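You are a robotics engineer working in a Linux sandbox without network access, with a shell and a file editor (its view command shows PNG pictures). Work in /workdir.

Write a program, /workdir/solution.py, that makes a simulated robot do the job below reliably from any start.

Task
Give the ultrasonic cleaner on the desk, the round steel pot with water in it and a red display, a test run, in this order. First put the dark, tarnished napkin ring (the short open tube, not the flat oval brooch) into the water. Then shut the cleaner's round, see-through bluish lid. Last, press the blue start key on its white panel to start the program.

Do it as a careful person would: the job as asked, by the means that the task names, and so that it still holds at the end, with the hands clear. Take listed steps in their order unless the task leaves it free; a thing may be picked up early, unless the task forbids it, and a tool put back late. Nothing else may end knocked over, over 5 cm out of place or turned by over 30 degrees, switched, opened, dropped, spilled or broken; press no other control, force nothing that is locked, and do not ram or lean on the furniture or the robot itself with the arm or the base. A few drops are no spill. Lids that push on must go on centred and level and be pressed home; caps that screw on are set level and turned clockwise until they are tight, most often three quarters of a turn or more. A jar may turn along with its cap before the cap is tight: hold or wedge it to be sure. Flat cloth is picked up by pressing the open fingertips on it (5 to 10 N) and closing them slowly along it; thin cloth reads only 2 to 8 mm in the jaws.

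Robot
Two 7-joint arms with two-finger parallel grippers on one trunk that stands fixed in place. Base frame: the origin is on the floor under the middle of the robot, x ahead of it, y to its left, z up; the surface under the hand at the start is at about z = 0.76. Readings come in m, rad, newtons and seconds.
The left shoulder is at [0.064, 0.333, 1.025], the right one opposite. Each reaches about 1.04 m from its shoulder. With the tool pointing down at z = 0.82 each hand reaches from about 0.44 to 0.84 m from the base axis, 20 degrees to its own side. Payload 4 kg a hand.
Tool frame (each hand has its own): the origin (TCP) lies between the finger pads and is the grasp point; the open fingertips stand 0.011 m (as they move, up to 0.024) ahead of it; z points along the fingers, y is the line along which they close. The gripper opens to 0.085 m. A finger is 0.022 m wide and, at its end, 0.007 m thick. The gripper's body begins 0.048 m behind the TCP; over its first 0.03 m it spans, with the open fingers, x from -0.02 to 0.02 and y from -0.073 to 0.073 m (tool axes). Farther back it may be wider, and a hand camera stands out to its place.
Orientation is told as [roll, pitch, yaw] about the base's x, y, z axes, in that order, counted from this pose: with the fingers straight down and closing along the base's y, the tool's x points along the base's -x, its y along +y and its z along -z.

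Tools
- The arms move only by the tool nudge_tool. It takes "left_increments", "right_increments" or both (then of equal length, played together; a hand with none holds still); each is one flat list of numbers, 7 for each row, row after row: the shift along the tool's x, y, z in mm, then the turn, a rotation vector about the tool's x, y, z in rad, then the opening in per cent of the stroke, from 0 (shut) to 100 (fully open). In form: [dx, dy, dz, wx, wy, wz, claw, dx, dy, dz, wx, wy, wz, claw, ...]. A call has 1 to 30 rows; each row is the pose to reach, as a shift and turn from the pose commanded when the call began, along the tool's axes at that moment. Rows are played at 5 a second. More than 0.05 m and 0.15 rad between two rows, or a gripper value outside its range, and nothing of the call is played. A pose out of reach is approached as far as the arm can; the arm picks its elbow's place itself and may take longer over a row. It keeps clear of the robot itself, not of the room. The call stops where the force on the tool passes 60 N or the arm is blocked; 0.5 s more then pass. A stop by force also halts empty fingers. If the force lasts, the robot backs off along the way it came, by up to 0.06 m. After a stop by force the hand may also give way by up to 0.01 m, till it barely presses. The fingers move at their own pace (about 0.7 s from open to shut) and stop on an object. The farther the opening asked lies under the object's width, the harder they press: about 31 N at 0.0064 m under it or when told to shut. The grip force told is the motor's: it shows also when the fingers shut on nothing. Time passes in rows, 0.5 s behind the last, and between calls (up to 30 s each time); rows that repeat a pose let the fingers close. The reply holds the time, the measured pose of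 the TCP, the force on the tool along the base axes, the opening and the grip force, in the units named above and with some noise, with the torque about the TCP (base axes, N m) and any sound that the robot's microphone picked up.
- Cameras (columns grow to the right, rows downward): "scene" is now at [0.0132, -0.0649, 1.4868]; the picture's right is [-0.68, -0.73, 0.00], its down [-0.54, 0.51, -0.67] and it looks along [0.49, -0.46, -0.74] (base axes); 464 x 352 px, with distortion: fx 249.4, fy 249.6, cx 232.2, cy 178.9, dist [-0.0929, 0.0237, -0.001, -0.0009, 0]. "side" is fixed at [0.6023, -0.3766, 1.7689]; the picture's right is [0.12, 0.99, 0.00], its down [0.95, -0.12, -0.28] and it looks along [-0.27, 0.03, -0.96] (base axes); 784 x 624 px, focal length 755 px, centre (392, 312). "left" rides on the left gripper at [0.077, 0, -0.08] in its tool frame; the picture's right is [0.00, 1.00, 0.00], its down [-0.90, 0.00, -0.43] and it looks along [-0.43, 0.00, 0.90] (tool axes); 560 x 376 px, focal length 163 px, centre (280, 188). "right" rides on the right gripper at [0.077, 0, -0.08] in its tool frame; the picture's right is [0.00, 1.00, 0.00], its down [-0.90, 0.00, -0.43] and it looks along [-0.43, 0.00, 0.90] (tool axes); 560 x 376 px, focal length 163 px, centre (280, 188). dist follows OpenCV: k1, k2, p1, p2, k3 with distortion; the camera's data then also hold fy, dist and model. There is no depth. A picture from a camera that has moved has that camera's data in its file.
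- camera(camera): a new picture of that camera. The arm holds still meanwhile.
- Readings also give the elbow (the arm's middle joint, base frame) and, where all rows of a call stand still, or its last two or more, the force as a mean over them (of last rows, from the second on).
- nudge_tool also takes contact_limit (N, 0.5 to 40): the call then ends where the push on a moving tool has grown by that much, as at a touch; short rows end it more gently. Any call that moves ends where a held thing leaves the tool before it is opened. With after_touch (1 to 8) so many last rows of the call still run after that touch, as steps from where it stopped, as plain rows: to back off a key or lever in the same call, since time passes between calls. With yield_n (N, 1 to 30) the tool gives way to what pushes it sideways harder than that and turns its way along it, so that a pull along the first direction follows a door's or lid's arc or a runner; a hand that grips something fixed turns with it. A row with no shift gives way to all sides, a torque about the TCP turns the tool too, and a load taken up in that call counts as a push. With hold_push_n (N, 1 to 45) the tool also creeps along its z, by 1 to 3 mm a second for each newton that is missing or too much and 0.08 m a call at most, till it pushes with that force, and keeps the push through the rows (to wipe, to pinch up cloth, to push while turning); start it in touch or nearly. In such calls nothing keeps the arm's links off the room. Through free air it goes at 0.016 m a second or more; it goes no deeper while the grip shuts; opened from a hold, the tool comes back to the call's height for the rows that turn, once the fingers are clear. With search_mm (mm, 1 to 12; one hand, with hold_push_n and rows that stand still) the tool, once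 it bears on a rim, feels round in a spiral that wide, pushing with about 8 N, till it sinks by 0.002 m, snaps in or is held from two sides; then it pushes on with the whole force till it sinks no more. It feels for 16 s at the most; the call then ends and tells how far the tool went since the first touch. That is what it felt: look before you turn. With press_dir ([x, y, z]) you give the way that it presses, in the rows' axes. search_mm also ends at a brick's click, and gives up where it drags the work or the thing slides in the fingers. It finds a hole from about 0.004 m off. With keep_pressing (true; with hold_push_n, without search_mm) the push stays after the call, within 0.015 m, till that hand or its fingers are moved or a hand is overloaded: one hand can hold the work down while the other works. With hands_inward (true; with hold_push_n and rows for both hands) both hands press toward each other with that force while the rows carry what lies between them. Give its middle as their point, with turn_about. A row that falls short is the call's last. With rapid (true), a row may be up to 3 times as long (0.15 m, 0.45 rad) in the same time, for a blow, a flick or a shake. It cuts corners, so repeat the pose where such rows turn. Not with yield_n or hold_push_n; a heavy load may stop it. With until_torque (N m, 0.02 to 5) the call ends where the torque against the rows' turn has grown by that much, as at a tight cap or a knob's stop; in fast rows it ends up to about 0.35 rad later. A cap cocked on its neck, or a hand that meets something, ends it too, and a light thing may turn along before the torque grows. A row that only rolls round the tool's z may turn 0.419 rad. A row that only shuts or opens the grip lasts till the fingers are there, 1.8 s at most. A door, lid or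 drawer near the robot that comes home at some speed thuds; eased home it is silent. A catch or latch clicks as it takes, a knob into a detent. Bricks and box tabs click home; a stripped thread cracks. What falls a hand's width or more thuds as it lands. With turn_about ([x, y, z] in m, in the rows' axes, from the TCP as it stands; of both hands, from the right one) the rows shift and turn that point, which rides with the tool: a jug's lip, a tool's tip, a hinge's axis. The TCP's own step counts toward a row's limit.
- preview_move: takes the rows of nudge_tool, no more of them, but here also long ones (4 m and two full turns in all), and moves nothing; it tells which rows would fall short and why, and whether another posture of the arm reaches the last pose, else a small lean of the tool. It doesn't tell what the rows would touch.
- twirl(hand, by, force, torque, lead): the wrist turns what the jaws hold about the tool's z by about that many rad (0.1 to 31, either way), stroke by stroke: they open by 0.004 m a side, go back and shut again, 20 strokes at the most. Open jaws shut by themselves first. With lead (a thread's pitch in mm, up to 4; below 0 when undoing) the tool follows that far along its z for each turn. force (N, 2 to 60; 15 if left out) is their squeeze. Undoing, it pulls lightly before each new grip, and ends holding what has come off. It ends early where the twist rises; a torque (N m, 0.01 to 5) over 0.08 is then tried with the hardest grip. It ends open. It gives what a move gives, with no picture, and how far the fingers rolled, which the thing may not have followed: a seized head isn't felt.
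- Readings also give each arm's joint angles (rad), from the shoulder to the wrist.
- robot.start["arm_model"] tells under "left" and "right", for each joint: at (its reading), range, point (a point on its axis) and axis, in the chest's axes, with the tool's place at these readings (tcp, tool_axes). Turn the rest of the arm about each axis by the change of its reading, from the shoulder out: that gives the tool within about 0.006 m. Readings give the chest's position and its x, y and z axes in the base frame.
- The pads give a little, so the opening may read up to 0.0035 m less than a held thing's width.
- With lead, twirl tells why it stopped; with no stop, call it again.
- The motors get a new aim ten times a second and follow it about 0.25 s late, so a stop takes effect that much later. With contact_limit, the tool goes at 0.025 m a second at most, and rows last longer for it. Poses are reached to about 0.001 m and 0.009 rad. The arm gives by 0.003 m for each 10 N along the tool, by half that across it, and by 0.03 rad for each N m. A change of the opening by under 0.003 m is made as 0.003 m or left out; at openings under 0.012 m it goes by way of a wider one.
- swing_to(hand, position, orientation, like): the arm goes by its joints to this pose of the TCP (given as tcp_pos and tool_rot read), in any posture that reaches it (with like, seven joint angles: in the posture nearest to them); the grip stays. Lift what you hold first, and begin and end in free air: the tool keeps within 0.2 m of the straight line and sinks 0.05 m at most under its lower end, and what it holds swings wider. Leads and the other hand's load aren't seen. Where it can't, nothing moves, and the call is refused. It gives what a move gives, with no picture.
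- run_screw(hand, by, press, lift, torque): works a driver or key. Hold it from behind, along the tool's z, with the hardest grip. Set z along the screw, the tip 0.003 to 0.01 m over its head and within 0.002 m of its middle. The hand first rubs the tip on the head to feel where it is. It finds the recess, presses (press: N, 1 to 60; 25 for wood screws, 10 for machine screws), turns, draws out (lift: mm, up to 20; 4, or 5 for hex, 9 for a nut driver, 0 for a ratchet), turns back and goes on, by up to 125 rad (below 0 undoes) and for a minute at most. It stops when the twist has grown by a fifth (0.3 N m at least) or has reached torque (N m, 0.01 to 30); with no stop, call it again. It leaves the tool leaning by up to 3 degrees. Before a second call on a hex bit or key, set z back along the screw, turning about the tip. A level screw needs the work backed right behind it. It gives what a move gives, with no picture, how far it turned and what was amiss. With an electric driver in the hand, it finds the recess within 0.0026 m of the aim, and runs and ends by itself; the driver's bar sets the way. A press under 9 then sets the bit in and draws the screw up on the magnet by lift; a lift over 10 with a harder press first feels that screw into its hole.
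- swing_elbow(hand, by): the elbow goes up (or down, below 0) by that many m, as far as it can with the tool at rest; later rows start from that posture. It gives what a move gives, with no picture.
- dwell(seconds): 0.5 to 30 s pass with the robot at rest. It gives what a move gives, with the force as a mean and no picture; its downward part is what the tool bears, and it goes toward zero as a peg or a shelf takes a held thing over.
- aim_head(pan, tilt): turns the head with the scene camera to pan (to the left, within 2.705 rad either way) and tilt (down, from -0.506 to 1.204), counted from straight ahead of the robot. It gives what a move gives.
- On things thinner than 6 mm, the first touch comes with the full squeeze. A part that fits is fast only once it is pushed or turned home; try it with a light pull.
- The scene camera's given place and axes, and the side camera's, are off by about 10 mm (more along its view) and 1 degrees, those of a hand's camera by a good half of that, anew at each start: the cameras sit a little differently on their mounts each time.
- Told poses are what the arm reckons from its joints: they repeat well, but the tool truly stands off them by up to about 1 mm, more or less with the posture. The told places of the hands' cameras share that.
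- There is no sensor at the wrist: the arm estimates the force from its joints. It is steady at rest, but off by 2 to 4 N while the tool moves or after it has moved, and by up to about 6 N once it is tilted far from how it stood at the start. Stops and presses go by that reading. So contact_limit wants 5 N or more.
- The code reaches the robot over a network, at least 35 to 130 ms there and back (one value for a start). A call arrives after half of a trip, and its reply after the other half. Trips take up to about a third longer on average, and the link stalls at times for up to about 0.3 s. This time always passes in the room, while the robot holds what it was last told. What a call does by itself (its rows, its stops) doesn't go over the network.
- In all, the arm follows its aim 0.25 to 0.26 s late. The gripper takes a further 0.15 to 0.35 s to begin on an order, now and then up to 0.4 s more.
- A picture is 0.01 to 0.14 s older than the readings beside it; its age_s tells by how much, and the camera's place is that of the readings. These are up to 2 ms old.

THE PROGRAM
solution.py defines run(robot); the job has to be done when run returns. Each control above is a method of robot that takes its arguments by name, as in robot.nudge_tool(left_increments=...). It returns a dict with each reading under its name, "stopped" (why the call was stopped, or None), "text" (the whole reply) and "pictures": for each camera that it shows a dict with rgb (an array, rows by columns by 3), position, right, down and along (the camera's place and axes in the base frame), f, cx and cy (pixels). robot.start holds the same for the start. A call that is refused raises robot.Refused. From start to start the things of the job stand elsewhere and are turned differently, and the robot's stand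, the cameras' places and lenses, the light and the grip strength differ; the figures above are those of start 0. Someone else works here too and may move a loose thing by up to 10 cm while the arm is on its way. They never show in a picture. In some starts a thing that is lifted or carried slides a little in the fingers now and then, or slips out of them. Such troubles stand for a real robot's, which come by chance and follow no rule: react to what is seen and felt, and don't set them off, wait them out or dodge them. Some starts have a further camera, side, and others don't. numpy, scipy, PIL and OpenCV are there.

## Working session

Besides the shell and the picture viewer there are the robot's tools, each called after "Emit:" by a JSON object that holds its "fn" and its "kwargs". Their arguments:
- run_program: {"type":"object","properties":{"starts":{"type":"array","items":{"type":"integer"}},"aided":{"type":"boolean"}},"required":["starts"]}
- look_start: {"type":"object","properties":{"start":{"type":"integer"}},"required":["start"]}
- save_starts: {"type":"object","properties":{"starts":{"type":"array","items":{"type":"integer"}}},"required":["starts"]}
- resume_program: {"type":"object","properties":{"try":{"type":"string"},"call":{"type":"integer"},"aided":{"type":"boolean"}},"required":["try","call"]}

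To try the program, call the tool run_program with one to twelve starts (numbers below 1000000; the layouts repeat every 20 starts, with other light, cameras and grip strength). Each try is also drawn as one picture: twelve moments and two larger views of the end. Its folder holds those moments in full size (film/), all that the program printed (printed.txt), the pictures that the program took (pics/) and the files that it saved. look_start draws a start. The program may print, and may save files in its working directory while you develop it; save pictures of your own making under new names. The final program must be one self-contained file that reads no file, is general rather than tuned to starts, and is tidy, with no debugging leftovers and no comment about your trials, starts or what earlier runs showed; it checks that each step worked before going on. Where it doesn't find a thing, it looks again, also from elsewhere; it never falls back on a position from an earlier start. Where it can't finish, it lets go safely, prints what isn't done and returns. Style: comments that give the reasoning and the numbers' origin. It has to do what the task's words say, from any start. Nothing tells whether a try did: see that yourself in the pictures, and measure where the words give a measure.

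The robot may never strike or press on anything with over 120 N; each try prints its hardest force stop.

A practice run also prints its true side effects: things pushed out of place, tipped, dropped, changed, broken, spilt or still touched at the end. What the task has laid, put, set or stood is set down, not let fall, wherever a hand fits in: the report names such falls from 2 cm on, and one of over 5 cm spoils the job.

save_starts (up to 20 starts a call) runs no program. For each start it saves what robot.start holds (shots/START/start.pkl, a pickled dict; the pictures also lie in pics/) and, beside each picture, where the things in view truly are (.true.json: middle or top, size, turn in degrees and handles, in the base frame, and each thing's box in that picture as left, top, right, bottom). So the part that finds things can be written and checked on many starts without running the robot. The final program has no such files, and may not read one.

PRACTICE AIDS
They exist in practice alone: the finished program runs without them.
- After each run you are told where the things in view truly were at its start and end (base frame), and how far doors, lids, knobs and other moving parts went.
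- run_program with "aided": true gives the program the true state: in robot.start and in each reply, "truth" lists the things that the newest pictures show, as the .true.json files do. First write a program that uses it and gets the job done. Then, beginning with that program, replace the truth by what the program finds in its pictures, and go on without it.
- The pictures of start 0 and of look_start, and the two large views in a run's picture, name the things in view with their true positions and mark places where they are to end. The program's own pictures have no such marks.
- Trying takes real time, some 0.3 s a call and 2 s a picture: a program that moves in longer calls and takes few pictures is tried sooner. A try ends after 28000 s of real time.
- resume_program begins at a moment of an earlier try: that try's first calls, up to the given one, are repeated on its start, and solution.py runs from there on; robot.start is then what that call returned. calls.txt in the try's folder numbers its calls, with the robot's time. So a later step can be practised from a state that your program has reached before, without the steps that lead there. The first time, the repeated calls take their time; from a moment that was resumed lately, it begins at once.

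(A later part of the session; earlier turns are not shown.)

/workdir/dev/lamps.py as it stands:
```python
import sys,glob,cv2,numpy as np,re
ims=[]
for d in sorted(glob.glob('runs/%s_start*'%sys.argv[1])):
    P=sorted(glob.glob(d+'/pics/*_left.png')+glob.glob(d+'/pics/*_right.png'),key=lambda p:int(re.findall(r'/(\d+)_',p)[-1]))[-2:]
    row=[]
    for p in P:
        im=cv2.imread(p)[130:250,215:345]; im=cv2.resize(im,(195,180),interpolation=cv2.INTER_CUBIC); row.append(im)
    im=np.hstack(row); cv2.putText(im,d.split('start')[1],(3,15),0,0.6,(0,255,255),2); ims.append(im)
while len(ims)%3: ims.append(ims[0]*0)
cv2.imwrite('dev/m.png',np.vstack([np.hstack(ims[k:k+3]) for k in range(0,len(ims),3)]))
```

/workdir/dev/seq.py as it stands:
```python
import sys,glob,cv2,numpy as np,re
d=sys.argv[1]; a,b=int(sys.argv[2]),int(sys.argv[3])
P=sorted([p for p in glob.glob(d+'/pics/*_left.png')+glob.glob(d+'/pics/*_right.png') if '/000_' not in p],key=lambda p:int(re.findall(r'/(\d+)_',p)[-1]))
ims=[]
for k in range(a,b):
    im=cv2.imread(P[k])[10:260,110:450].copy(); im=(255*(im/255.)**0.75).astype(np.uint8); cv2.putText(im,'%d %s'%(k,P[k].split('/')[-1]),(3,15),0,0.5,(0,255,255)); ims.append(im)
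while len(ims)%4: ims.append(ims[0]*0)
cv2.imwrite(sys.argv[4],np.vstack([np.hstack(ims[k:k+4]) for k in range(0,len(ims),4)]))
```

View /workdir/runs/032_start407732/film.png

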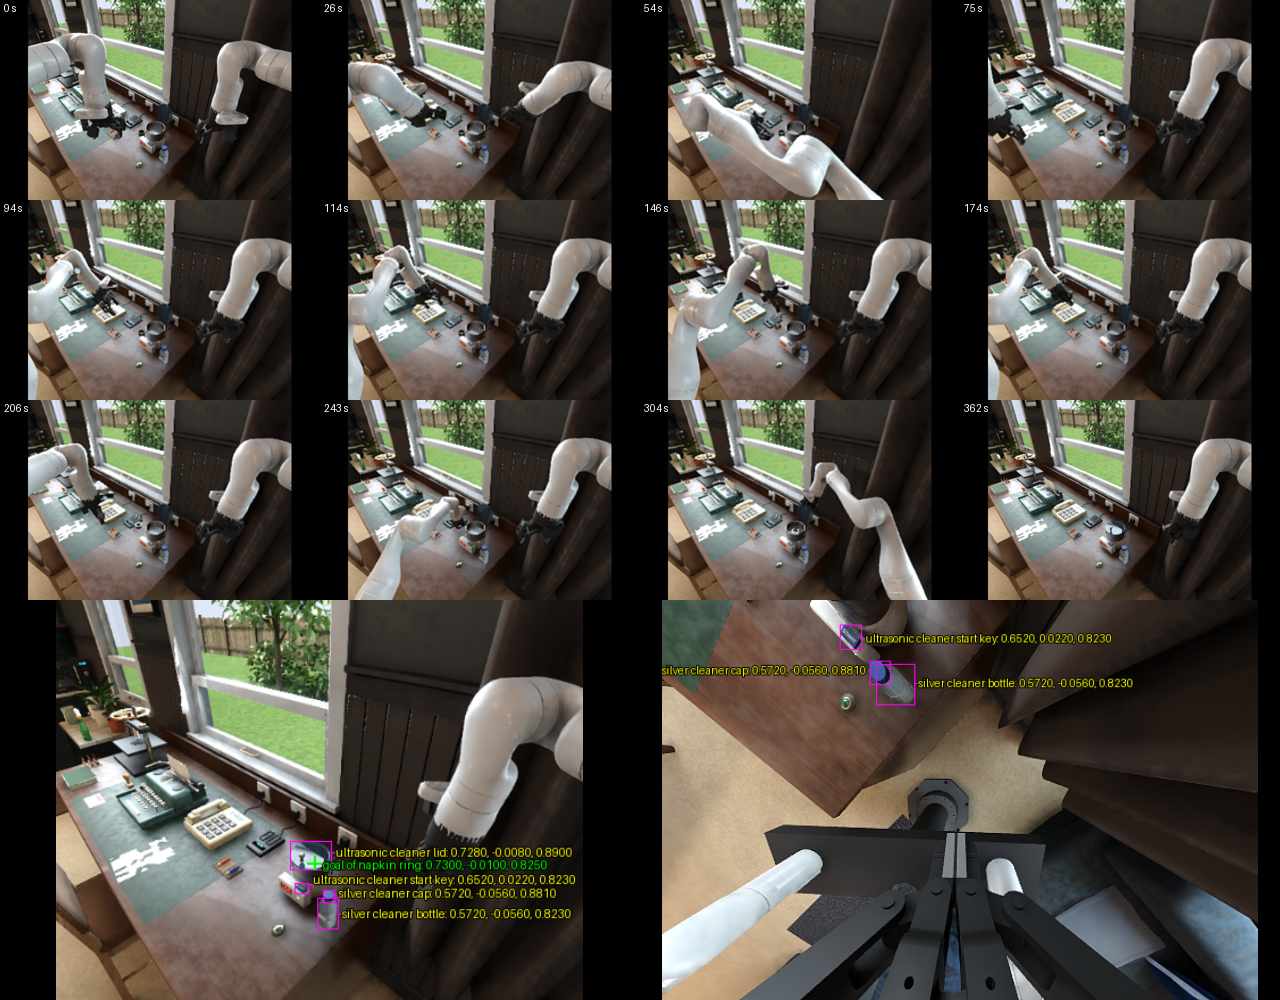

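Emit:
{"fn": "run_program", "kwargs": {"starts": [51200,66303,12844,98726,35468,740111,29035,813457,4572,560022], "aided": false}}

```text
start 51200: the program ran to its end; ended at 190 s after 98 calls; force stops 0; side effects: none; picture: runs/033_start51200/film.png
truly, at the start (base frame, m): napkin ring middle [0.543, -0.248, 0.773], turned -71.0 degrees; ultrasonic bath top [0.46, -0.474, 0.825], turned 180.0 degrees; ultrasonic cleaner lid middle [0.46, -0.559, 0.954], turned to 105.0 degrees (shut 0.0, open 105.0); ultrasonic cleaner start key middle [0.428, -0.396, 0.823], slid to -0.0 (shut 0.0, open 0.003); silver cleaner cap middle [0.315, -0.394, 0.881], turned 180.0 degrees; ultrasonic cleaner middle [0.46, -0.458, 0.823], turned 180.0 degrees; ultrasonic cleaner plug middle [0.46, -0.662, 0.827], turned -180.0 degrees; silver cleaner bottle middle [0.315, -0.394, 0.823], turned 180.0 degrees; ultrasonic cleaner cord middle [0.454, -0.599, 0.769]; brooch middle [0.4, -0.274, 0.767], turned 90.0 degrees
truly, at the end (base frame, m): napkin ring middle [0.449, -0.465, 0.838], turned -74.0 degrees; ultrasonic bath top [0.46, -0.474, 0.825], turned 180.0 degrees; ultrasonic cleaner lid middle [0.46, -0.471, 0.89], turned to -0.0 degrees (shut 0.0, open 105.0); ultrasonic cleaner start key middle [0.428, -0.396, 0.823], slid to -0.0 (shut 0.0, open 0.003); silver cleaner cap middle [0.315, -0.394, 0.881], turned 180.0 degrees; brooch middle [0.4, -0.274, 0.767], turned 90.0 degrees; silver cleaner bottle middle [0.315, -0.394, 0.823], turned 180.0 degrees; ultrasonic cleaner middle [0.46, -0.457, 0.823], turned 180.0 degrees
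truly, parts that move: ultrasonic cleaner lid turns from 0 (shut) to 105 (open) degrees: 105 at the start, -0 to 105 on the way, -0 at the end; ultrasonic cleaner start key slides from 0 (shut) to 3 (open) mm: -0 at the start, -0 to 2 on the way, -0 at the end; telephone key erase slides from 0 (shut) to 3 (open) mm: -0 at the start, -0 to -0 on the way, -0 at the end; telephone key nine slides from 0 (shut) to 3 (open) mm: -0 at the start, -0 to -0 on the way, -0 at the end; telephone key six slides from 0 (shut) to 3 (open) mm: -0 at the start, -0 to -0 on the way, -0 at the end; telephone key zero slides from 0 (shut) to 3 (open) mm: -0 at the start, -0 to -0 on the way, -0 at the end; desk right side top drawer slides from 0 (shut) to 449 (open) mm: 0 at the start, 0 to 0 on the way, 0 at the end
The ring is in the water, the lid is shut and the cleaner is running.

start 66303: the program ran to its end; ended at 241 s after 116 calls; force stops 0; side effects: none; picture: runs/033_start66303/film.png
truly, at the start (base frame, m): napkin ring middle [0.567, 0.298, 0.773], turned 100.0 degrees; ultrasonic bath top [0.696, -0.045, 0.825], turned -135.0 degrees; ultrasonic cleaner lid middle [0.756, -0.105, 0.954], turned to 105.0 degrees (shut 0.0, open 105.0); ultrasonic cleaner start key middle [0.618, -0.013, 0.823], slid to -0.0 (shut 0.0, open 0.003); silver cleaner cap middle [0.537, -0.091, 0.881], turned -135.0 degrees; silver cleaner bottle middle [0.537, -0.091, 0.823], turned -135.0 degrees; brooch middle [0.512, 0.054, 0.767], turned 135.0 degrees; ultrasonic cleaner middle [0.684, -0.034, 0.823], turned -135.0 degrees
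truly, at the end (base frame, m): napkin ring middle [0.688, -0.049, 0.838], turned 9.0 degrees; ultrasonic bath top [0.696, -0.045, 0.825], turned -135.0 degrees; ultrasonic cleaner lid middle [0.694, -0.044, 0.89], turned to -0.0 degrees (shut 0.0, open 105.0); ultrasonic cleaner start key middle [0.618, -0.013, 0.823], slid to -0.0 (shut 0.0, open 0.003); silver cleaner cap middle [0.537, -0.091, 0.881], turned -135.0 degrees; silver cleaner bottle middle [0.537, -0.091, 0.823], turned -135.0 degrees
truly, parts that move: ultrasonic cleaner lid turns from 0 (shut) to 105 (open) degrees: 105 at the start, -0 to 105 on the way, -0 at the end; ultrasonic cleaner start key slides from 0 (shut) to 3 (open) mm: -0 at the start, -0 to 2 on the way, -0 at the end; telephone key erase slides from 0 (shut) to 3 (open) mm: -0 at the start, -0 to -0 on the way, -0 at the end; telephone key three slides from 0 (shut) to 3 (open) mm: -0 at the start, -0 to -0 on the way, -0 at the end; telephone key two slides from 0 (shut) to 3 (open) mm: -0 at the start, -0 to -0 on the way, -0 at the end; desk right side top drawer slides from 0 (shut) to 449 (open) mm: 0 at the start, 0 to 0 on the way, 0 at the end
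The ring is in the water, the lid is shut and the cleaner is running.

start 12844: the program ran to its end; ended at 271 s after 135 calls; force stops 0; side effects: none; picture: runs/033_start12844/film.png
truly, at the start (base frame, m): napkin ring middle [0.458, 0.113, 0.773], turned 127.0 degrees; ultrasonic bath top [0.731, -0.01, 0.825], turned -135.0 degrees; ultrasonic cleaner lid middle [0.791, -0.07, 0.954], turned to 105.0 degrees (shut 0.0, open 105.0); ultrasonic cleaner start key middle [0.653, 0.023, 0.823], slid to -0.0 (shut 0.0, open 0.003); silver cleaner cap middle [0.572, -0.056, 0.881], turned -135.0 degrees; silver cleaner bottle middle [0.572, -0.056, 0.823], turned -135.0 degrees; brooch middle [0.547, 0.089, 0.767], turned 135.0 degrees
truly, at the end (base frame, m): napkin ring middle [0.732, -0.011, 0.838], turned 60.0 degrees; ultrasonic bath top [0.731, -0.011, 0.825], turned -135.0 degrees; ultrasonic cleaner lid middle [0.73, -0.009, 0.89], turned to -0.0 degrees (shut 0.0, open 105.0); ultrasonic cleaner start key middle [0.654, 0.023, 0.823], slid to -0.0 (shut 0.0, open 0.003); silver cleaner cap middle [0.572, -0.056, 0.881], turned -135.0 degrees; silver cleaner bottle middle [0.572, -0.056, 0.823], turned -135.0 degrees
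truly, parts that move: ultrasonic cleaner lid turns from 0 (shut) to 105 (open) degrees: 105 at the start, -0 to 105 on the way, -0 at the end; ultrasonic cleaner start key slides from 0 (shut) to 3 (open) mm: -0 at the start, -0 to 2 on the way, -0 at the end; telephone key erase slides from 0 (shut) to 3 (open) mm: -0 at the start, -0 to -0 on the way, -0 at the end; telephone key nine slides from 0 (shut) to 3 (open) mm: -0 at the start, -0 to -0 on the way, -0 at the end; telephone key six slides from 0 (shut) to 3 (open) mm: -0 at the start, -0 to -0 on the way, -0 at the end; telephone key zero slides from 0 (shut) to 3 (open) mm: -0 at the start, -0 to -0 on the way, -0 at the end; telephone key three slides from 0 (shut) to 3 (open) mm: -0 at the start, -0 to -0 on the way, -0 at the end; telephone key eight slides from 0 (shut) to 3 (open) mm: -0 at the start, -0 to -0 on the way, -0 at the end
The ring is in the water, the lid is shut and the cleaner is running.

start 98726: the program ran to its end; ended at 245 s after 113 calls; force stops 0; side effects: none; picture: runs/033_start98726/film.png
truly, at the start (base frame, m): napkin ring middle [0.784, 0.087, 0.773], turned 28.0 degrees; ultrasonic bath top [0.696, -0.045, 0.825], turned -135.0 degrees; ultrasonic cleaner lid middle [0.756, -0.105, 0.954], turned to 105.0 degrees (shut 0.0, open 105.0); ultrasonic cleaner start key middle [0.618, -0.013, 0.823], slid to -0.0 (shut 0.0, open 0.003); silver cleaner cap middle [0.537, -0.091, 0.881], turned -135.0 degrees; brooch middle [0.512, 0.054, 0.767], turned 135.0 degrees; silver cleaner bottle middle [0.537, -0.091, 0.823], turned -135.0 degrees; ultrasonic cleaner middle [0.684, -0.034, 0.823], turned -135.0 degrees
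truly, at the end (base frame, m): napkin ring middle [0.69, -0.042, 0.838], turned -81.0 degrees; ultrasonic bath top [0.696, -0.045, 0.825], turned -134.0 degrees; ultrasonic cleaner lid middle [0.695, -0.044, 0.89], turned to -0.0 degrees (shut 0.0, open 105.0); ultrasonic cleaner start key middle [0.618, -0.013, 0.823], slid to -0.0 (shut 0.0, open 0.003); silver cleaner cap middle [0.537, -0.091, 0.881], turned -135.0 degrees; silver cleaner bottle middle [0.537, -0.091, 0.823], turned -135.0 degrees
truly, parts that move: ultrasonic cleaner lid turns from 0 (shut) to 105 (open) degrees: 105 at the start, -0 to 105 on the way, -0 at the end; ultrasonic cleaner start key slides from 0 (shut) to 3 (open) mm: -0 at the start, -0 to 1.8 on the way, -0 at the end; telephone key erase slides from 0 (shut) to 3 (open) mm: -0 at the start, -0 to -0 on the way, -0 at the end; telephone key three slides from 0 (shut) to 3 (open) mm: -0 at the start, -0 to -0 on the way, -0 at the end; telephone key two slides from 0 (shut) to 3 (open) mm: -0 at the start, -0 to -0 on the way, -0 at the end; telephone key nine slides from 0 (shut) to 3 (open) mm: -0 at the start, -0 to -0 on the way, -0 at the end; telephone key six slides from 0 (shut) to 3 (open) mm: -0 at the start, -0 to -0 on the way, -0 at the end; telephone key zero slides from 0 (shut) to 3 (open) mm: -0 at the start, -0 to -0 on the way, -0 at the end
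The ring is in the water, the lid is shut and the cleaner is running.

start 35468: the program ran to its end; ended at 275 s after 139 calls; force stops 0; side effects: none; picture: runs/033_start35468/film.png
truly, at the start (base frame, m): napkin ring middle [0.743, 0.23, 0.773], turned -58.0 degrees; ultrasonic bath top [0.731, -0.01, 0.825], turned -135.0 degrees; ultrasonic cleaner lid middle [0.791, -0.07, 0.954], turned to 105.0 degrees (shut 0.0, open 105.0); ultrasonic cleaner start key middle [0.653, 0.023, 0.823], slid to -0.0 (shut 0.0, open 0.003); silver cleaner cap middle [0.572, -0.056, 0.881], turned -135.0 degrees; silver cleaner bottle middle [0.572, -0.056, 0.823], turned -135.0 degrees
truly, at the end (base frame, m): napkin ring middle [0.729, -0.009, 0.838], turned -176.0 degrees; ultrasonic bath top [0.73, -0.009, 0.825], turned -134.0 degrees; ultrasonic cleaner lid middle [0.729, -0.008, 0.89], turned to -0.0 degrees (shut 0.0, open 105.0); ultrasonic cleaner start key middle [0.652, 0.022, 0.823], slid to -0.0 (shut 0.0, open 0.003); silver cleaner cap middle [0.572, -0.056, 0.881], turned -135.0 degrees; silver cleaner bottle middle [0.572, -0.056, 0.823], turned -135.0 degrees
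truly, parts that move: ultrasonic cleaner lid turns from 0 (shut) to 105 (open) degrees: 105 at the start, -0 to 105 on the way, -0 at the end; ultrasonic cleaner start key slides from 0 (shut) to 3 (open) mm: -0 at the start, -0 to 2.5 on the way, -0 at the end; telephone key erase slides from 0 (shut) to 3 (open) mm: -0 at the start, -0 to -0 on the way, -0 at the end; telephone key nine slides from 0 (shut) to 3 (open) mm: -0 at the start, -0 to -0 on the way, -0 at the end; telephone key six slides from 0 (shut) to 3 (open) mm: -0 at the start, -0 to -0 on the way, -0 at the end; telephone key zero slides from 0 (shut) to 3 (open) mm: -0 at the start, -0 to -0 on the way, -0 at the end; telephone key three slides from 0 (shut) to 3 (open) mm: -0 at the start, -0 to -0 on the way, -0 at the end; telephone key eight slides from 0 (shut) to 3 (open) mm: -0 at the start, -0 to -0 on the way, -0 at the end
The ring could not be taken where it was seen; looking again.
The ring is in the water, the lid is shut and the cleaner is running.

start 740111: the program ran to its end; ended at 314 s after 159 calls; force stops 0; side effects: none; picture: runs/033_start740111/film.png
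truly, at the start (base frame, m): napkin ring middle [0.37, 0.165, 0.773], turned -137.0 degrees; ultrasonic bath top [0.696, -0.045, 0.825], turned -135.0 degrees; ultrasonic cleaner lid middle [0.756, -0.105, 0.954], turned to 105.0 degrees (shut 0.0, open 105.0); ultrasonic cleaner start key middle [0.618, -0.013, 0.823], slid to -0.0 (shut 0.0, open 0.003); silver cleaner cap middle [0.537, -0.091, 0.881], turned -135.0 degrees; silver cleaner bottle middle [0.537, -0.091, 0.823], turned -135.0 degrees; brooch middle [0.512, 0.054, 0.767], turned 135.0 degrees; ultrasonic cleaner middle [0.684, -0.034, 0.823], turned -135.0 degrees
truly, at the end (base frame, m): napkin ring middle [0.713, -0.043, 0.838], turned 172.0 degrees; ultrasonic bath top [0.696, -0.045, 0.825], turned -135.0 degrees; ultrasonic cleaner lid middle [0.694, -0.044, 0.89], turned to -0.0 degrees (shut 0.0, open 105.0); ultrasonic cleaner start key middle [0.618, -0.013, 0.823], slid to -0.0 (shut 0.0, open 0.003); silver cleaner cap middle [0.537, -0.091, 0.881], turned -135.0 degrees; silver cleaner bottle middle [0.537, -0.091, 0.823], turned -135.0 degrees
truly, parts that move: ultrasonic cleaner lid turns from 0 (shut) to 105 (open) degrees: 105 at the start, -0 to 105 on the way, -0 at the end; ultrasonic cleaner start key slides from 0 (shut) to 3 (open) mm: -0 at the start, -0 to 2 on the way, -0 at the end; telephone key erase slides from 0 (shut) to 3 (open) mm: -0 at the start, -0 to -0 on the way, -0 at the end; telephone key nine slides from 0 (shut) to 3 (open) mm: -0 at the start, -0 to -0 on the way, -0 at the end; telephone key six slides from 0 (shut) to 3 (open) mm: -0 at the start, -0 to -0 on the way, -0 at the end; telephone key zero slides from 0 (shut) to 3 (open)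 mm: -0 at the start, -0 to -0 on the way, -0 at the end; telephone key three slides from 0 (shut) to 3 (open) mm: -0 at the start, -0 to -0 on the way, -0 at the end; telephone key eight slides from 0 (shut) to 3 (open) mm: -0 at the start, -0 to -0 on the way, -0 at the end
The ring has slipped out of the fingers.
The ring is in the water, the lid is shut and the cleaner is running.

start 29035: the program ran to its end; ended at 240 s after 116 calls; force stops 0; side effects: none; picture: runs/033_start29035/film.png
truly, at the start (base frame, m): napkin ring middle [0.702, 0.333, 0.773], turned -139.0 degrees; ultrasonic bath top [0.767, -0.045, 0.825], turned -135.0 degrees; ultrasonic cleaner lid middle [0.827, -0.105, 0.954], turned to 105.0 degrees (shut 0.0, open 105.0); ultrasonic cleaner start key middle [0.689, -0.013, 0.823], slid to -0.0 (shut 0.0, open 0.003); silver cleaner cap middle [0.607, -0.091, 0.881], turned -135.0 degrees; silver cleaner bottle middle [0.607, -0.091, 0.823], turned -135.0 degrees; brooch middle [0.583, 0.054, 0.767], turned 135.0 degrees
truly, at the end (base frame, m): napkin ring middle [0.781, -0.048, 0.838], turned -142.0 degrees; ultrasonic bath top [0.767, -0.045, 0.825], turned -135.0 degrees; ultrasonic cleaner lid middle [0.765, -0.044, 0.89], turned to -0.0 degrees (shut 0.0, open 105.0); ultrasonic cleaner start key middle [0.689, -0.013, 0.823], slid to -0.0 (shut 0.0, open 0.003); silver cleaner cap middle [0.607, -0.091, 0.881], turned -135.0 degrees; silver cleaner bottle middle [0.607, -0.091, 0.823], turned -135.0 degrees
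truly, parts that move: ultrasonic cleaner lid turns from 0 (shut) to 105 (open) degrees: 105 at the start, -0 to 105 on the way, -0 at the end; ultrasonic cleaner start key slides from 0 (shut) to 3 (open) mm: -0 at the start, -0 to 1.9 on the way, -0 at the end; telephone key erase slides from 0 (shut) to 3 (open) mm: -0 at the start, -0 to -0 on the way, -0 at the end; telephone key nine slides from 0 (shut) to 3 (open) mm: -0 at the start, -0 to -0 on the way, -0 at the end; telephone key six slides from 0 (shut) to 3 (open) mm: -0 at the start, -0 to -0 on the way, -0 at the end; telephone key zero slides from 0 (shut) to 3 (open) mm: -0 at the start, -0 to -0 on the way, -0 at the end; telephone key three slides from 0 (shut) to 3 (open) mm: -0 at the start, -0 to -0 on the way, -0 at the end; telephone key eight slides from 0 (shut) to 3 (open) mm: -0 at the start, -0 to -0 on the way, -0 at the end
The ring is in the water, the lid is shut and the cleaner is running.

start 813457: the program ran to its end; ended at 290 s after 140 calls; force stops 0; side effects: none; picture: runs/033_start813457/film.png
truly, at the start (base frame, m): napkin ring middle [0.559, 0.305, 0.773], turned -163.0 degrees; ultrasonic bath top [0.696, -0.045, 0.825], turned -135.0 degrees; ultrasonic cleaner lid middle [0.756, -0.105, 0.954], turned to 105.0 degrees (shut 0.0, open 105.0); ultrasonic cleaner start key middle [0.618, -0.013, 0.823], slid to -0.0 (shut 0.0, open 0.003); silver cleaner cap middle [0.537, -0.091, 0.881], turned -135.0 degrees; silver cleaner bottle middle [0.537, -0.091, 0.823], turned -135.0 degrees; brooch middle [0.512, 0.054, 0.767], turned 135.0 degrees
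truly, at the end (base frame, m): napkin ring middle [0.689, -0.049, 0.838], turned -88.0 degrees; ultrasonic bath top [0.697, -0.045, 0.825], turned -134.0 degrees; ultrasonic cleaner lid middle [0.696, -0.044, 0.89], turned to -0.0 degrees (shut 0.0, open 105.0); ultrasonic cleaner start key middle [0.619, -0.014, 0.823], slid to -0.0 (shut 0.0, open 0.003); silver cleaner cap middle [0.537, -0.091, 0.881], turned -135.0 degrees; silver cleaner bottle middle [0.537, -0.091, 0.823], turned -135.0 degrees
truly, parts that move: ultrasonic cleaner lid turns from 0 (shut) to 105 (open) degrees: 105 at the start, -0 to 105 on the way, -0 at the end; ultrasonic cleaner start key slides from 0 (shut) to 3 (open) mm: -0 at the start, -0 to 2.3 on the way, -0 at the end; telephone key erase slides from 0 (shut) to 3 (open) mm: -0 at the start, -0 to -0 on the way, -0 at the end; telephone key nine slides from 0 (shut) to 3 (open) mm: -0 at the start, -0 to -0 on the way, -0 at the end; telephone key six slides from 0 (shut) to 3 (open) mm: -0 at the start, -0 to -0 on the way, -0 at the end; telephone key zero slides from 0 (shut) to 3 (open) mm: -0 at the start, -0 to -0 on the way, -0 at the end; telephone key three slides from 0 (shut) to 3 (open) mm: -0 at the start, -0 to -0 on the way, -0 at the end; desk right side top drawer slides from 0 (shut) to 449 (open) mm: 0 at the start, 0 to 0 on the way, 0 at the end
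The ring could not be taken where it was seen; looking again.
The ring is in the water, the lid is shut and the cleaner is running.

start 4572: the program ran to its end; ended at 287 s after 140 calls; force stops 0; side effects: none; picture: runs/033_start4572/film.png
truly, at the start (base frame, m): napkin ring middle [0.797, 0.088, 0.773], turned 13.0 degrees; ultrasonic bath top [0.731, -0.01, 0.825], turned -135.0 degrees; ultrasonic cleaner lid middle [0.791, -0.07, 0.954], turned to 105.0 degrees (shut 0.0, open 105.0); ultrasonic cleaner start key middle [0.653, 0.023, 0.823], slid to -0.0 (shut 0.0, open 0.003); silver cleaner cap middle [0.572, -0.056, 0.881], turned -135.0 degrees; silver cleaner bottle middle [0.572, -0.056, 0.823], turned -135.0 degrees; brooch middle [0.547, 0.089, 0.767], turned 135.0 degrees
truly, at the end (base frame, m): napkin ring middle [0.732, -0.012, 0.838], turned -96.0 degrees; ultrasonic bath top [0.731, -0.01, 0.825], turned -135.0 degrees; ultrasonic cleaner lid middle [0.73, -0.008, 0.89], turned to -0.0 degrees (shut 0.0, open 105.0); ultrasonic cleaner start key middle [0.653, 0.023, 0.823], slid to -0.0 (shut 0.0, open 0.003); silver cleaner cap middle [0.572, -0.056, 0.881], turned -135.0 degrees; silver cleaner bottle middle [0.572, -0.056, 0.823], turned -135.0 degrees
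truly, parts that move: ultrasonic cleaner lid turns from 0 (shut) to 105 (open) degrees: 105 at the start, -0 to 105 on the way, -0 at the end; ultrasonic cleaner start key slides from 0 (shut) to 3 (open) mm: -0 at the start, -0 to 2.7 on the way, -0 at the end; telephone key nine slides from 0 (shut) to 3 (open) mm: -0 at the start, -0 to -0 on the way, -0 at the end; telephone key six slides from 0 (shut) to 3 (open) mm: -0 at the start, -0 to -0 on the way, -0 at the end; telephone key three slides from 0 (shut) to 3 (open) mm: -0 at the start, -0 to -0 on the way, -0 at the end; telephone key eight slides from 0 (shut) to 3 (open) mm: -0 at the start, -0 to -0 on the way, -0 at the end; telephone key erase slides from 0 (shut) to 3 (open) mm: -0 at the start, -0 to -0 on the way, -0 at the end; telephone key zero slides from 0 (shut) to 3 (open) mm: -0 at the start, -0 to -0 on the way, -0 at the end
The ring could not be taken where it was seen; looking again.
The ring is in the water, the lid is shut and the cleaner is running.

start 560022: the program ran to its end; ended at 247 s after 116 calls; force stops 0; side effects: none; picture: runs/033_start560022/film.png
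truly, at the start (base frame, m): napkin ring middle [0.703, 0.335, 0.773], turned -149.0 degrees; ultrasonic bath top [0.731, -0.01, 0.825], turned -135.0 degrees; ultrasonic cleaner lid middle [0.791, -0.07, 0.954], turned to 105.0 degrees (shut 0.0, open 105.0); ultrasonic cleaner start key middle [0.653, 0.023, 0.823], slid to -0.0 (shut 0.0, open 0.003); silver cleaner cap middle [0.572, -0.056, 0.881], turned -135.0 degrees; silver cleaner bottle middle [0.572, -0.056, 0.823], turned -135.0 degrees; brooch middle [0.547, 0.089, 0.767], turned 135.0 degrees
truly, at the end (base frame, m): napkin ring middle [0.732, -0.01, 0.838], turned 43.0 degrees; ultrasonic bath top [0.731, -0.01, 0.825], turned -135.0 degrees; ultrasonic cleaner lid middle [0.73, -0.009, 0.89], turned to -0.0 degrees (shut 0.0, open 105.0); ultrasonic cleaner start key middle [0.653, 0.023, 0.823], slid to -0.0 (shut 0.0, open 0.003); silver cleaner cap middle [0.572, -0.056, 0.881], turned -135.0 degrees; silver cleaner bottle middle [0.572, -0.056, 0.823], turned -135.0 degrees
truly, parts that move: ultrasonic cleaner lid turns from 0 (shut) to 105 (open) degrees: 105 at the start, -0 to 105 on the way, -0 at the end; ultrasonic cleaner start key slides from 0 (shut) to 3 (open) mm: -0 at the start, -0 to 1.8 on the way, -0 at the end; telephone key erase slides from 0 (shut) to 3 (open) mm: -0 at the start, -0 to -0 on the way, -0 at the end; telephone key nine slides from 0 (shut) to 3 (open) mm: -0 at the start, -0 to -0 on the way, -0 at the end; telephone key six slides from 0 (shut) to 3 (open) mm: -0 at the start, -0 to -0 on the way, -0 at the end; telephone key zero slides from 0 (shut) to 3 (open) mm: -0 at the start, -0 to -0 on the way, -0 at the end; telephone key three slides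 from 0 (shut) to 3 (open) mm: -0 at the start, -0 to -0 on the way, -0 at the end; telephone key play slides from 0 (shut) to 3 (open) mm: -0 at the start, -0 to -0 on the way, -0 at the end
The ring is in the water, the lid is shut and the cleaner is running.
```

```bash
cd /workdir && python3 dev/lamps.py 033; for s in 740111 12844 35468 813457 4572; do n=$(ls runs/033_start$s/pics/*_left.png runs/033_start$s/pics/*_right.png | grep -v /000_ | wc -l); echo "== $s pics $n"; sed -n '46,$p' runs/033_start$s/calls.txt | awk '{printf "%s%s ", $1, substr($4,1,1)} END{print ""}'; done; python3 dev/seq.py runs/033_start740111 20 40 dev/m1.png; python3 dev/seq.py runs/033_start12844 16 36 dev/m2.png
```

```text
== 740111 pics 46
46s 47s 48c 49s 50c 51s 52c 53s 54c 55s 56c 57s 58c 59s 60c 61s 62s 63s 64s 65c 66s 67s 68s 69s 70c 71s 72c 73s 74c 75n 76s 77s 78c 79n 80n 81n 82n 83n 84s 85s 86n 87s 88c 89s 90c 91s 92c 93s 94s 95s 96s 97s 98c 99s 100c 101s 102c 103s 104c 105n 106s 107s 108c 109n 110n 111n 112n 113n 114s 115s 116c 117n 118n 119n 120n 121n 122s 123c 124s 125c 126s 127c 128s 129c 130n 131s 132s 133n 134n 135n 136n 137n 138n 139n 140n 141s 142s 143c 144s 145c 146s 147c 148n 149s 150s 151s 152n 153c 154n 155n 156c 157n 158s 159s 
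== 12844 pics 38
46s 47s 48c 49s 50c 51s 52c 53s 54c 55s 56c 57s 58c 59s 60c 61s 62s 63s 64s 65s 66c 67s 68s 69s 70s 71c 72s 73c 74s 75c 76n 77s 78s 79c 80n 81n 82n 83n 84n 85s 86s 87s 88c 89n 90n 91n 92n 93n 94s 95c 96s 97s 98s 99s 100s 101c 102s 103c 104s 105c 106n 107s 108s 109n 110n 111n 112n 113n 114n 115n 116n 117s 118s 119c 120s 121c 122s 123c 124n 125s 126s 127s 128n 129c 130n 131n 132c 133n 134s 135s 
== 35468 pics 36
46s 47s 48c 49s 50c 51s 52c 53s 54c 55n 56s 57s 58c 59n 60n 61n 62n 63n 64n 65s 66s 67s 68s 69s 70c 71s 72s 73s 74s 75c 76s 77c 78s 79c 80n 81s 82s 83c 84n 85n 86n 87n 88n 89s 90s 91s 92c 93n 94n 95n 96n 97n 98s 99c 100s 101s 102s 103s 104s 105c 106s 107c 108s 109c 110n 111s 112s 113n 114n 115n 116n 117n 118n 119n 120n 121s 122s 123c 124s 125c 126s 127c 128n 129s 130s 131s 132n 133c 134n 135n 136c 137n 138s 139s 
== 813457 pics 36
46s 47s 48c 49s 50s 51c 52s 53c 54s 55c 56n 57s 58s 59c 60n 61n 62n 63n 64n 65n 66s 67s 68s 69s 70c 71s 72s 73s 74c 75s 76c 77s 78c 79n 80s 81s 82c 83n 84n 85n 86n 87n 88s 89s 90s 91s 92c 93n 94n 95n 96n 97n 98s 99s 100c 101s 102s 103s 104s 105s 106c 107s 108c 109s 110c 111n 112s 113s 114n 115n 116n 117n 118n 119n 120n 121n 122s 123s 124c 125s 126c 127s 128c 129n 130s 131s 132s 133n 134c 135n 136n 137c 138n 139s 140s 
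== 4572 pics 36
46s 47s 48c 49s 50c 51s 52c 53s 54c 55n 56s 57s 58c 59n 60n 61n 62n 63n 64n 65s 66s 67s 68s 69s 70c 71s 72s 73s 74s 75s 76c 77s 78c 79s 80c 81n 82s 83s 84c 85n 86n 87n 88n 89n 90s 91s 92s 93c 94n 95n 96n 97n 98n 99s 100c 101s 102s 103s 104s 105s 106c 107s 108c 109s 110c 111n 112s 113s 114n 115n 116n 117n 118n 119n 120n 121n 122s 123s 124c 125s 126c 127s 128c 129n 130s 131s 132s 133n 134c 135n 136n 137c 138n 139s 140s 
```

View /workdir/dev/m.png

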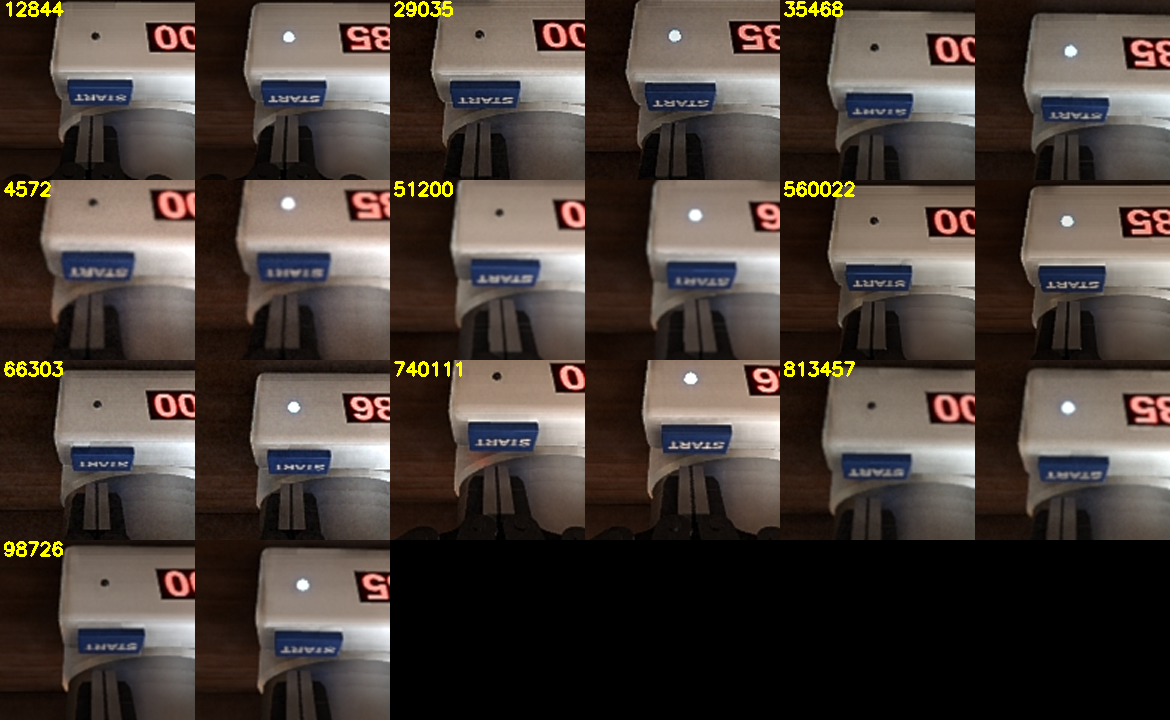

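View /workdir/dev/m1.png

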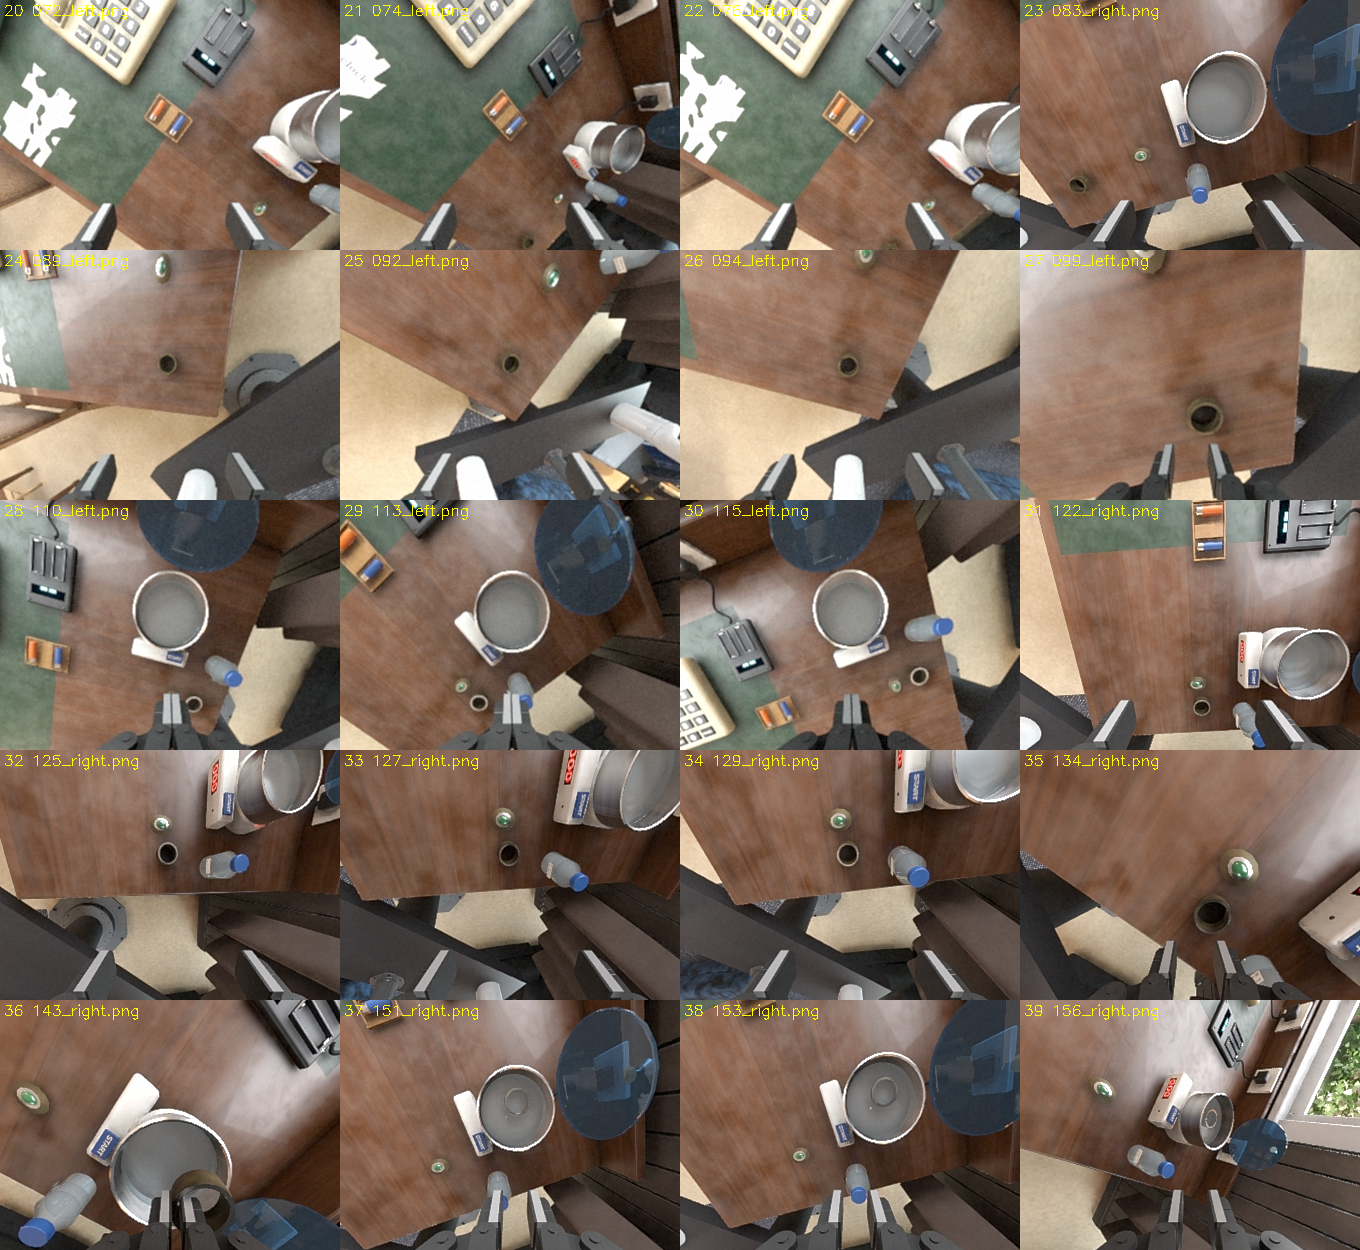

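View /workdir/dev/m2.png

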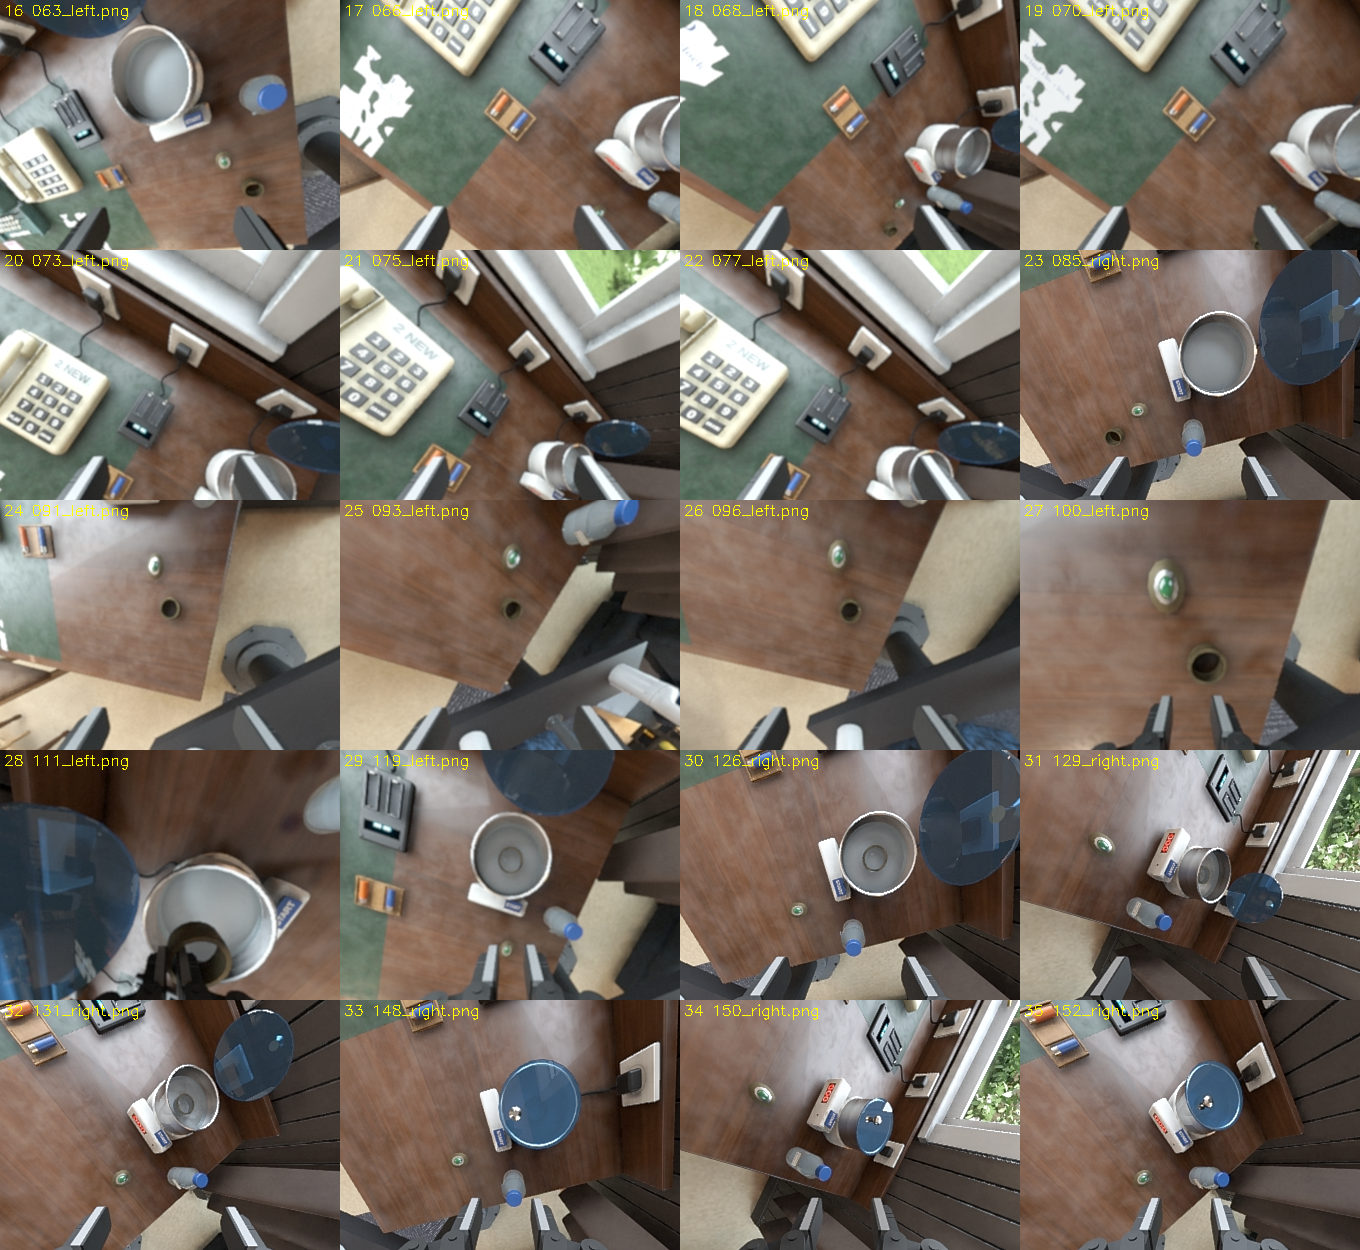

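```bash
cd /workdir && python3 - <<'E'
import glob,re,cv2,numpy as np
rows=[]
for s in (35468,813457,4572):
    d='runs/033_start%d'%s
    P=sorted([p for p in glob.glob(d+'/pics/*_left.png')+glob.glob(d+'/pics/*_right.png') if '/000_' not in p],key=lambda p:int(re.findall(r'/(\d+)_',p)[-1]))
    r=[]
    for k in (19,20,24,27):
        im=cv2.imread(P[k])[10:260,110:450].copy(); im=(255*(im/255.)**0.75).astype(np.uint8); cv2.putText(im,'%d %s'%(s,P[k].split('/')[-1]),(3,15),0,0.5,(0,255,255)); r.append(im)
    rows.append(np.hstack(r))
cv2.imwrite('dev/m3.png',np.vstack(rows))
E
echo tries $(ls -d runs/03[0-3]_start* | wc -l); echo slips $(grep -l "slipped" runs/03[0-3]_start*/printed.txt | wc -l); echo missed $(grep -l "could not be taken" runs/03[0-3]_start*/printed.txt | wc -l); echo stopped $(grep -l "Stopped" runs/03[0-3]_start*/printed.txt | wc -l); cmp solution.py runs/033_start4572/solution.py && echo "final == last tried"
```

```text
tries 43
slips 4
missed 14
stopped 0
final == last tried
```

View /workdir/dev/m3.png

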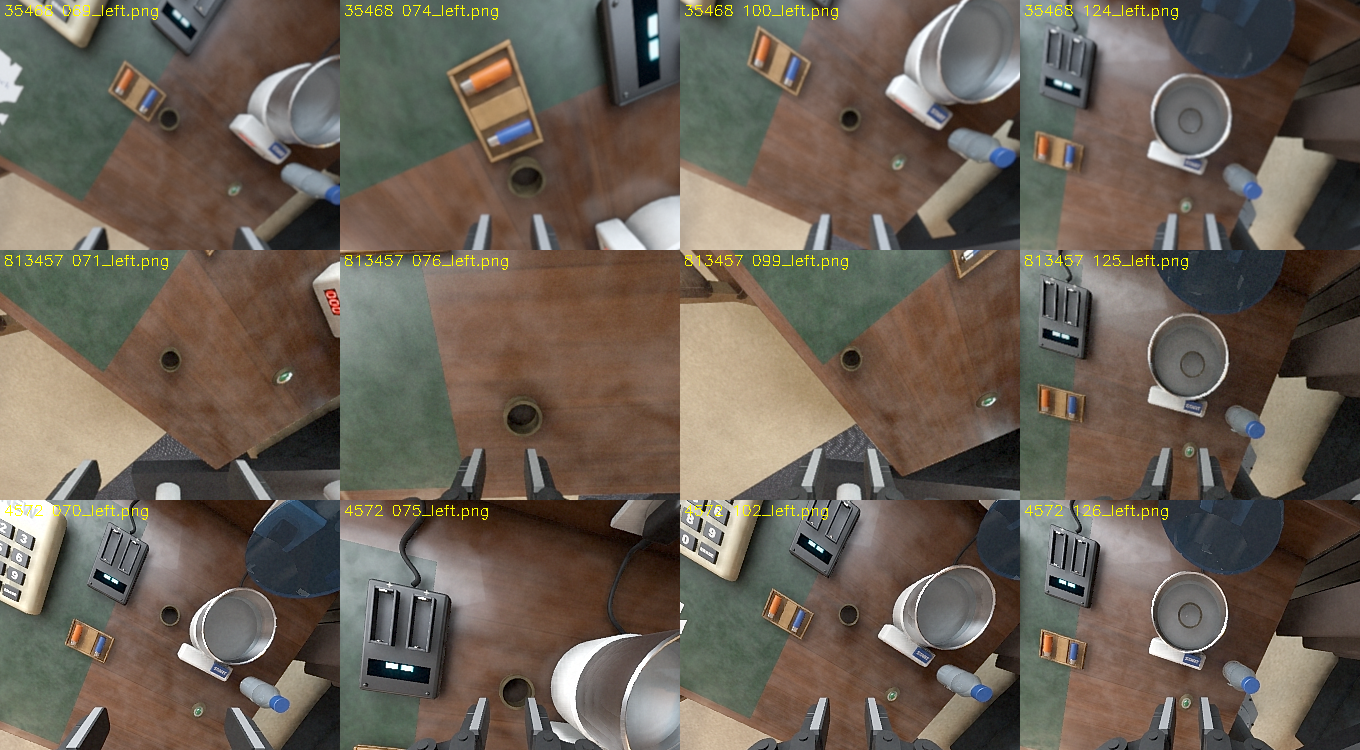

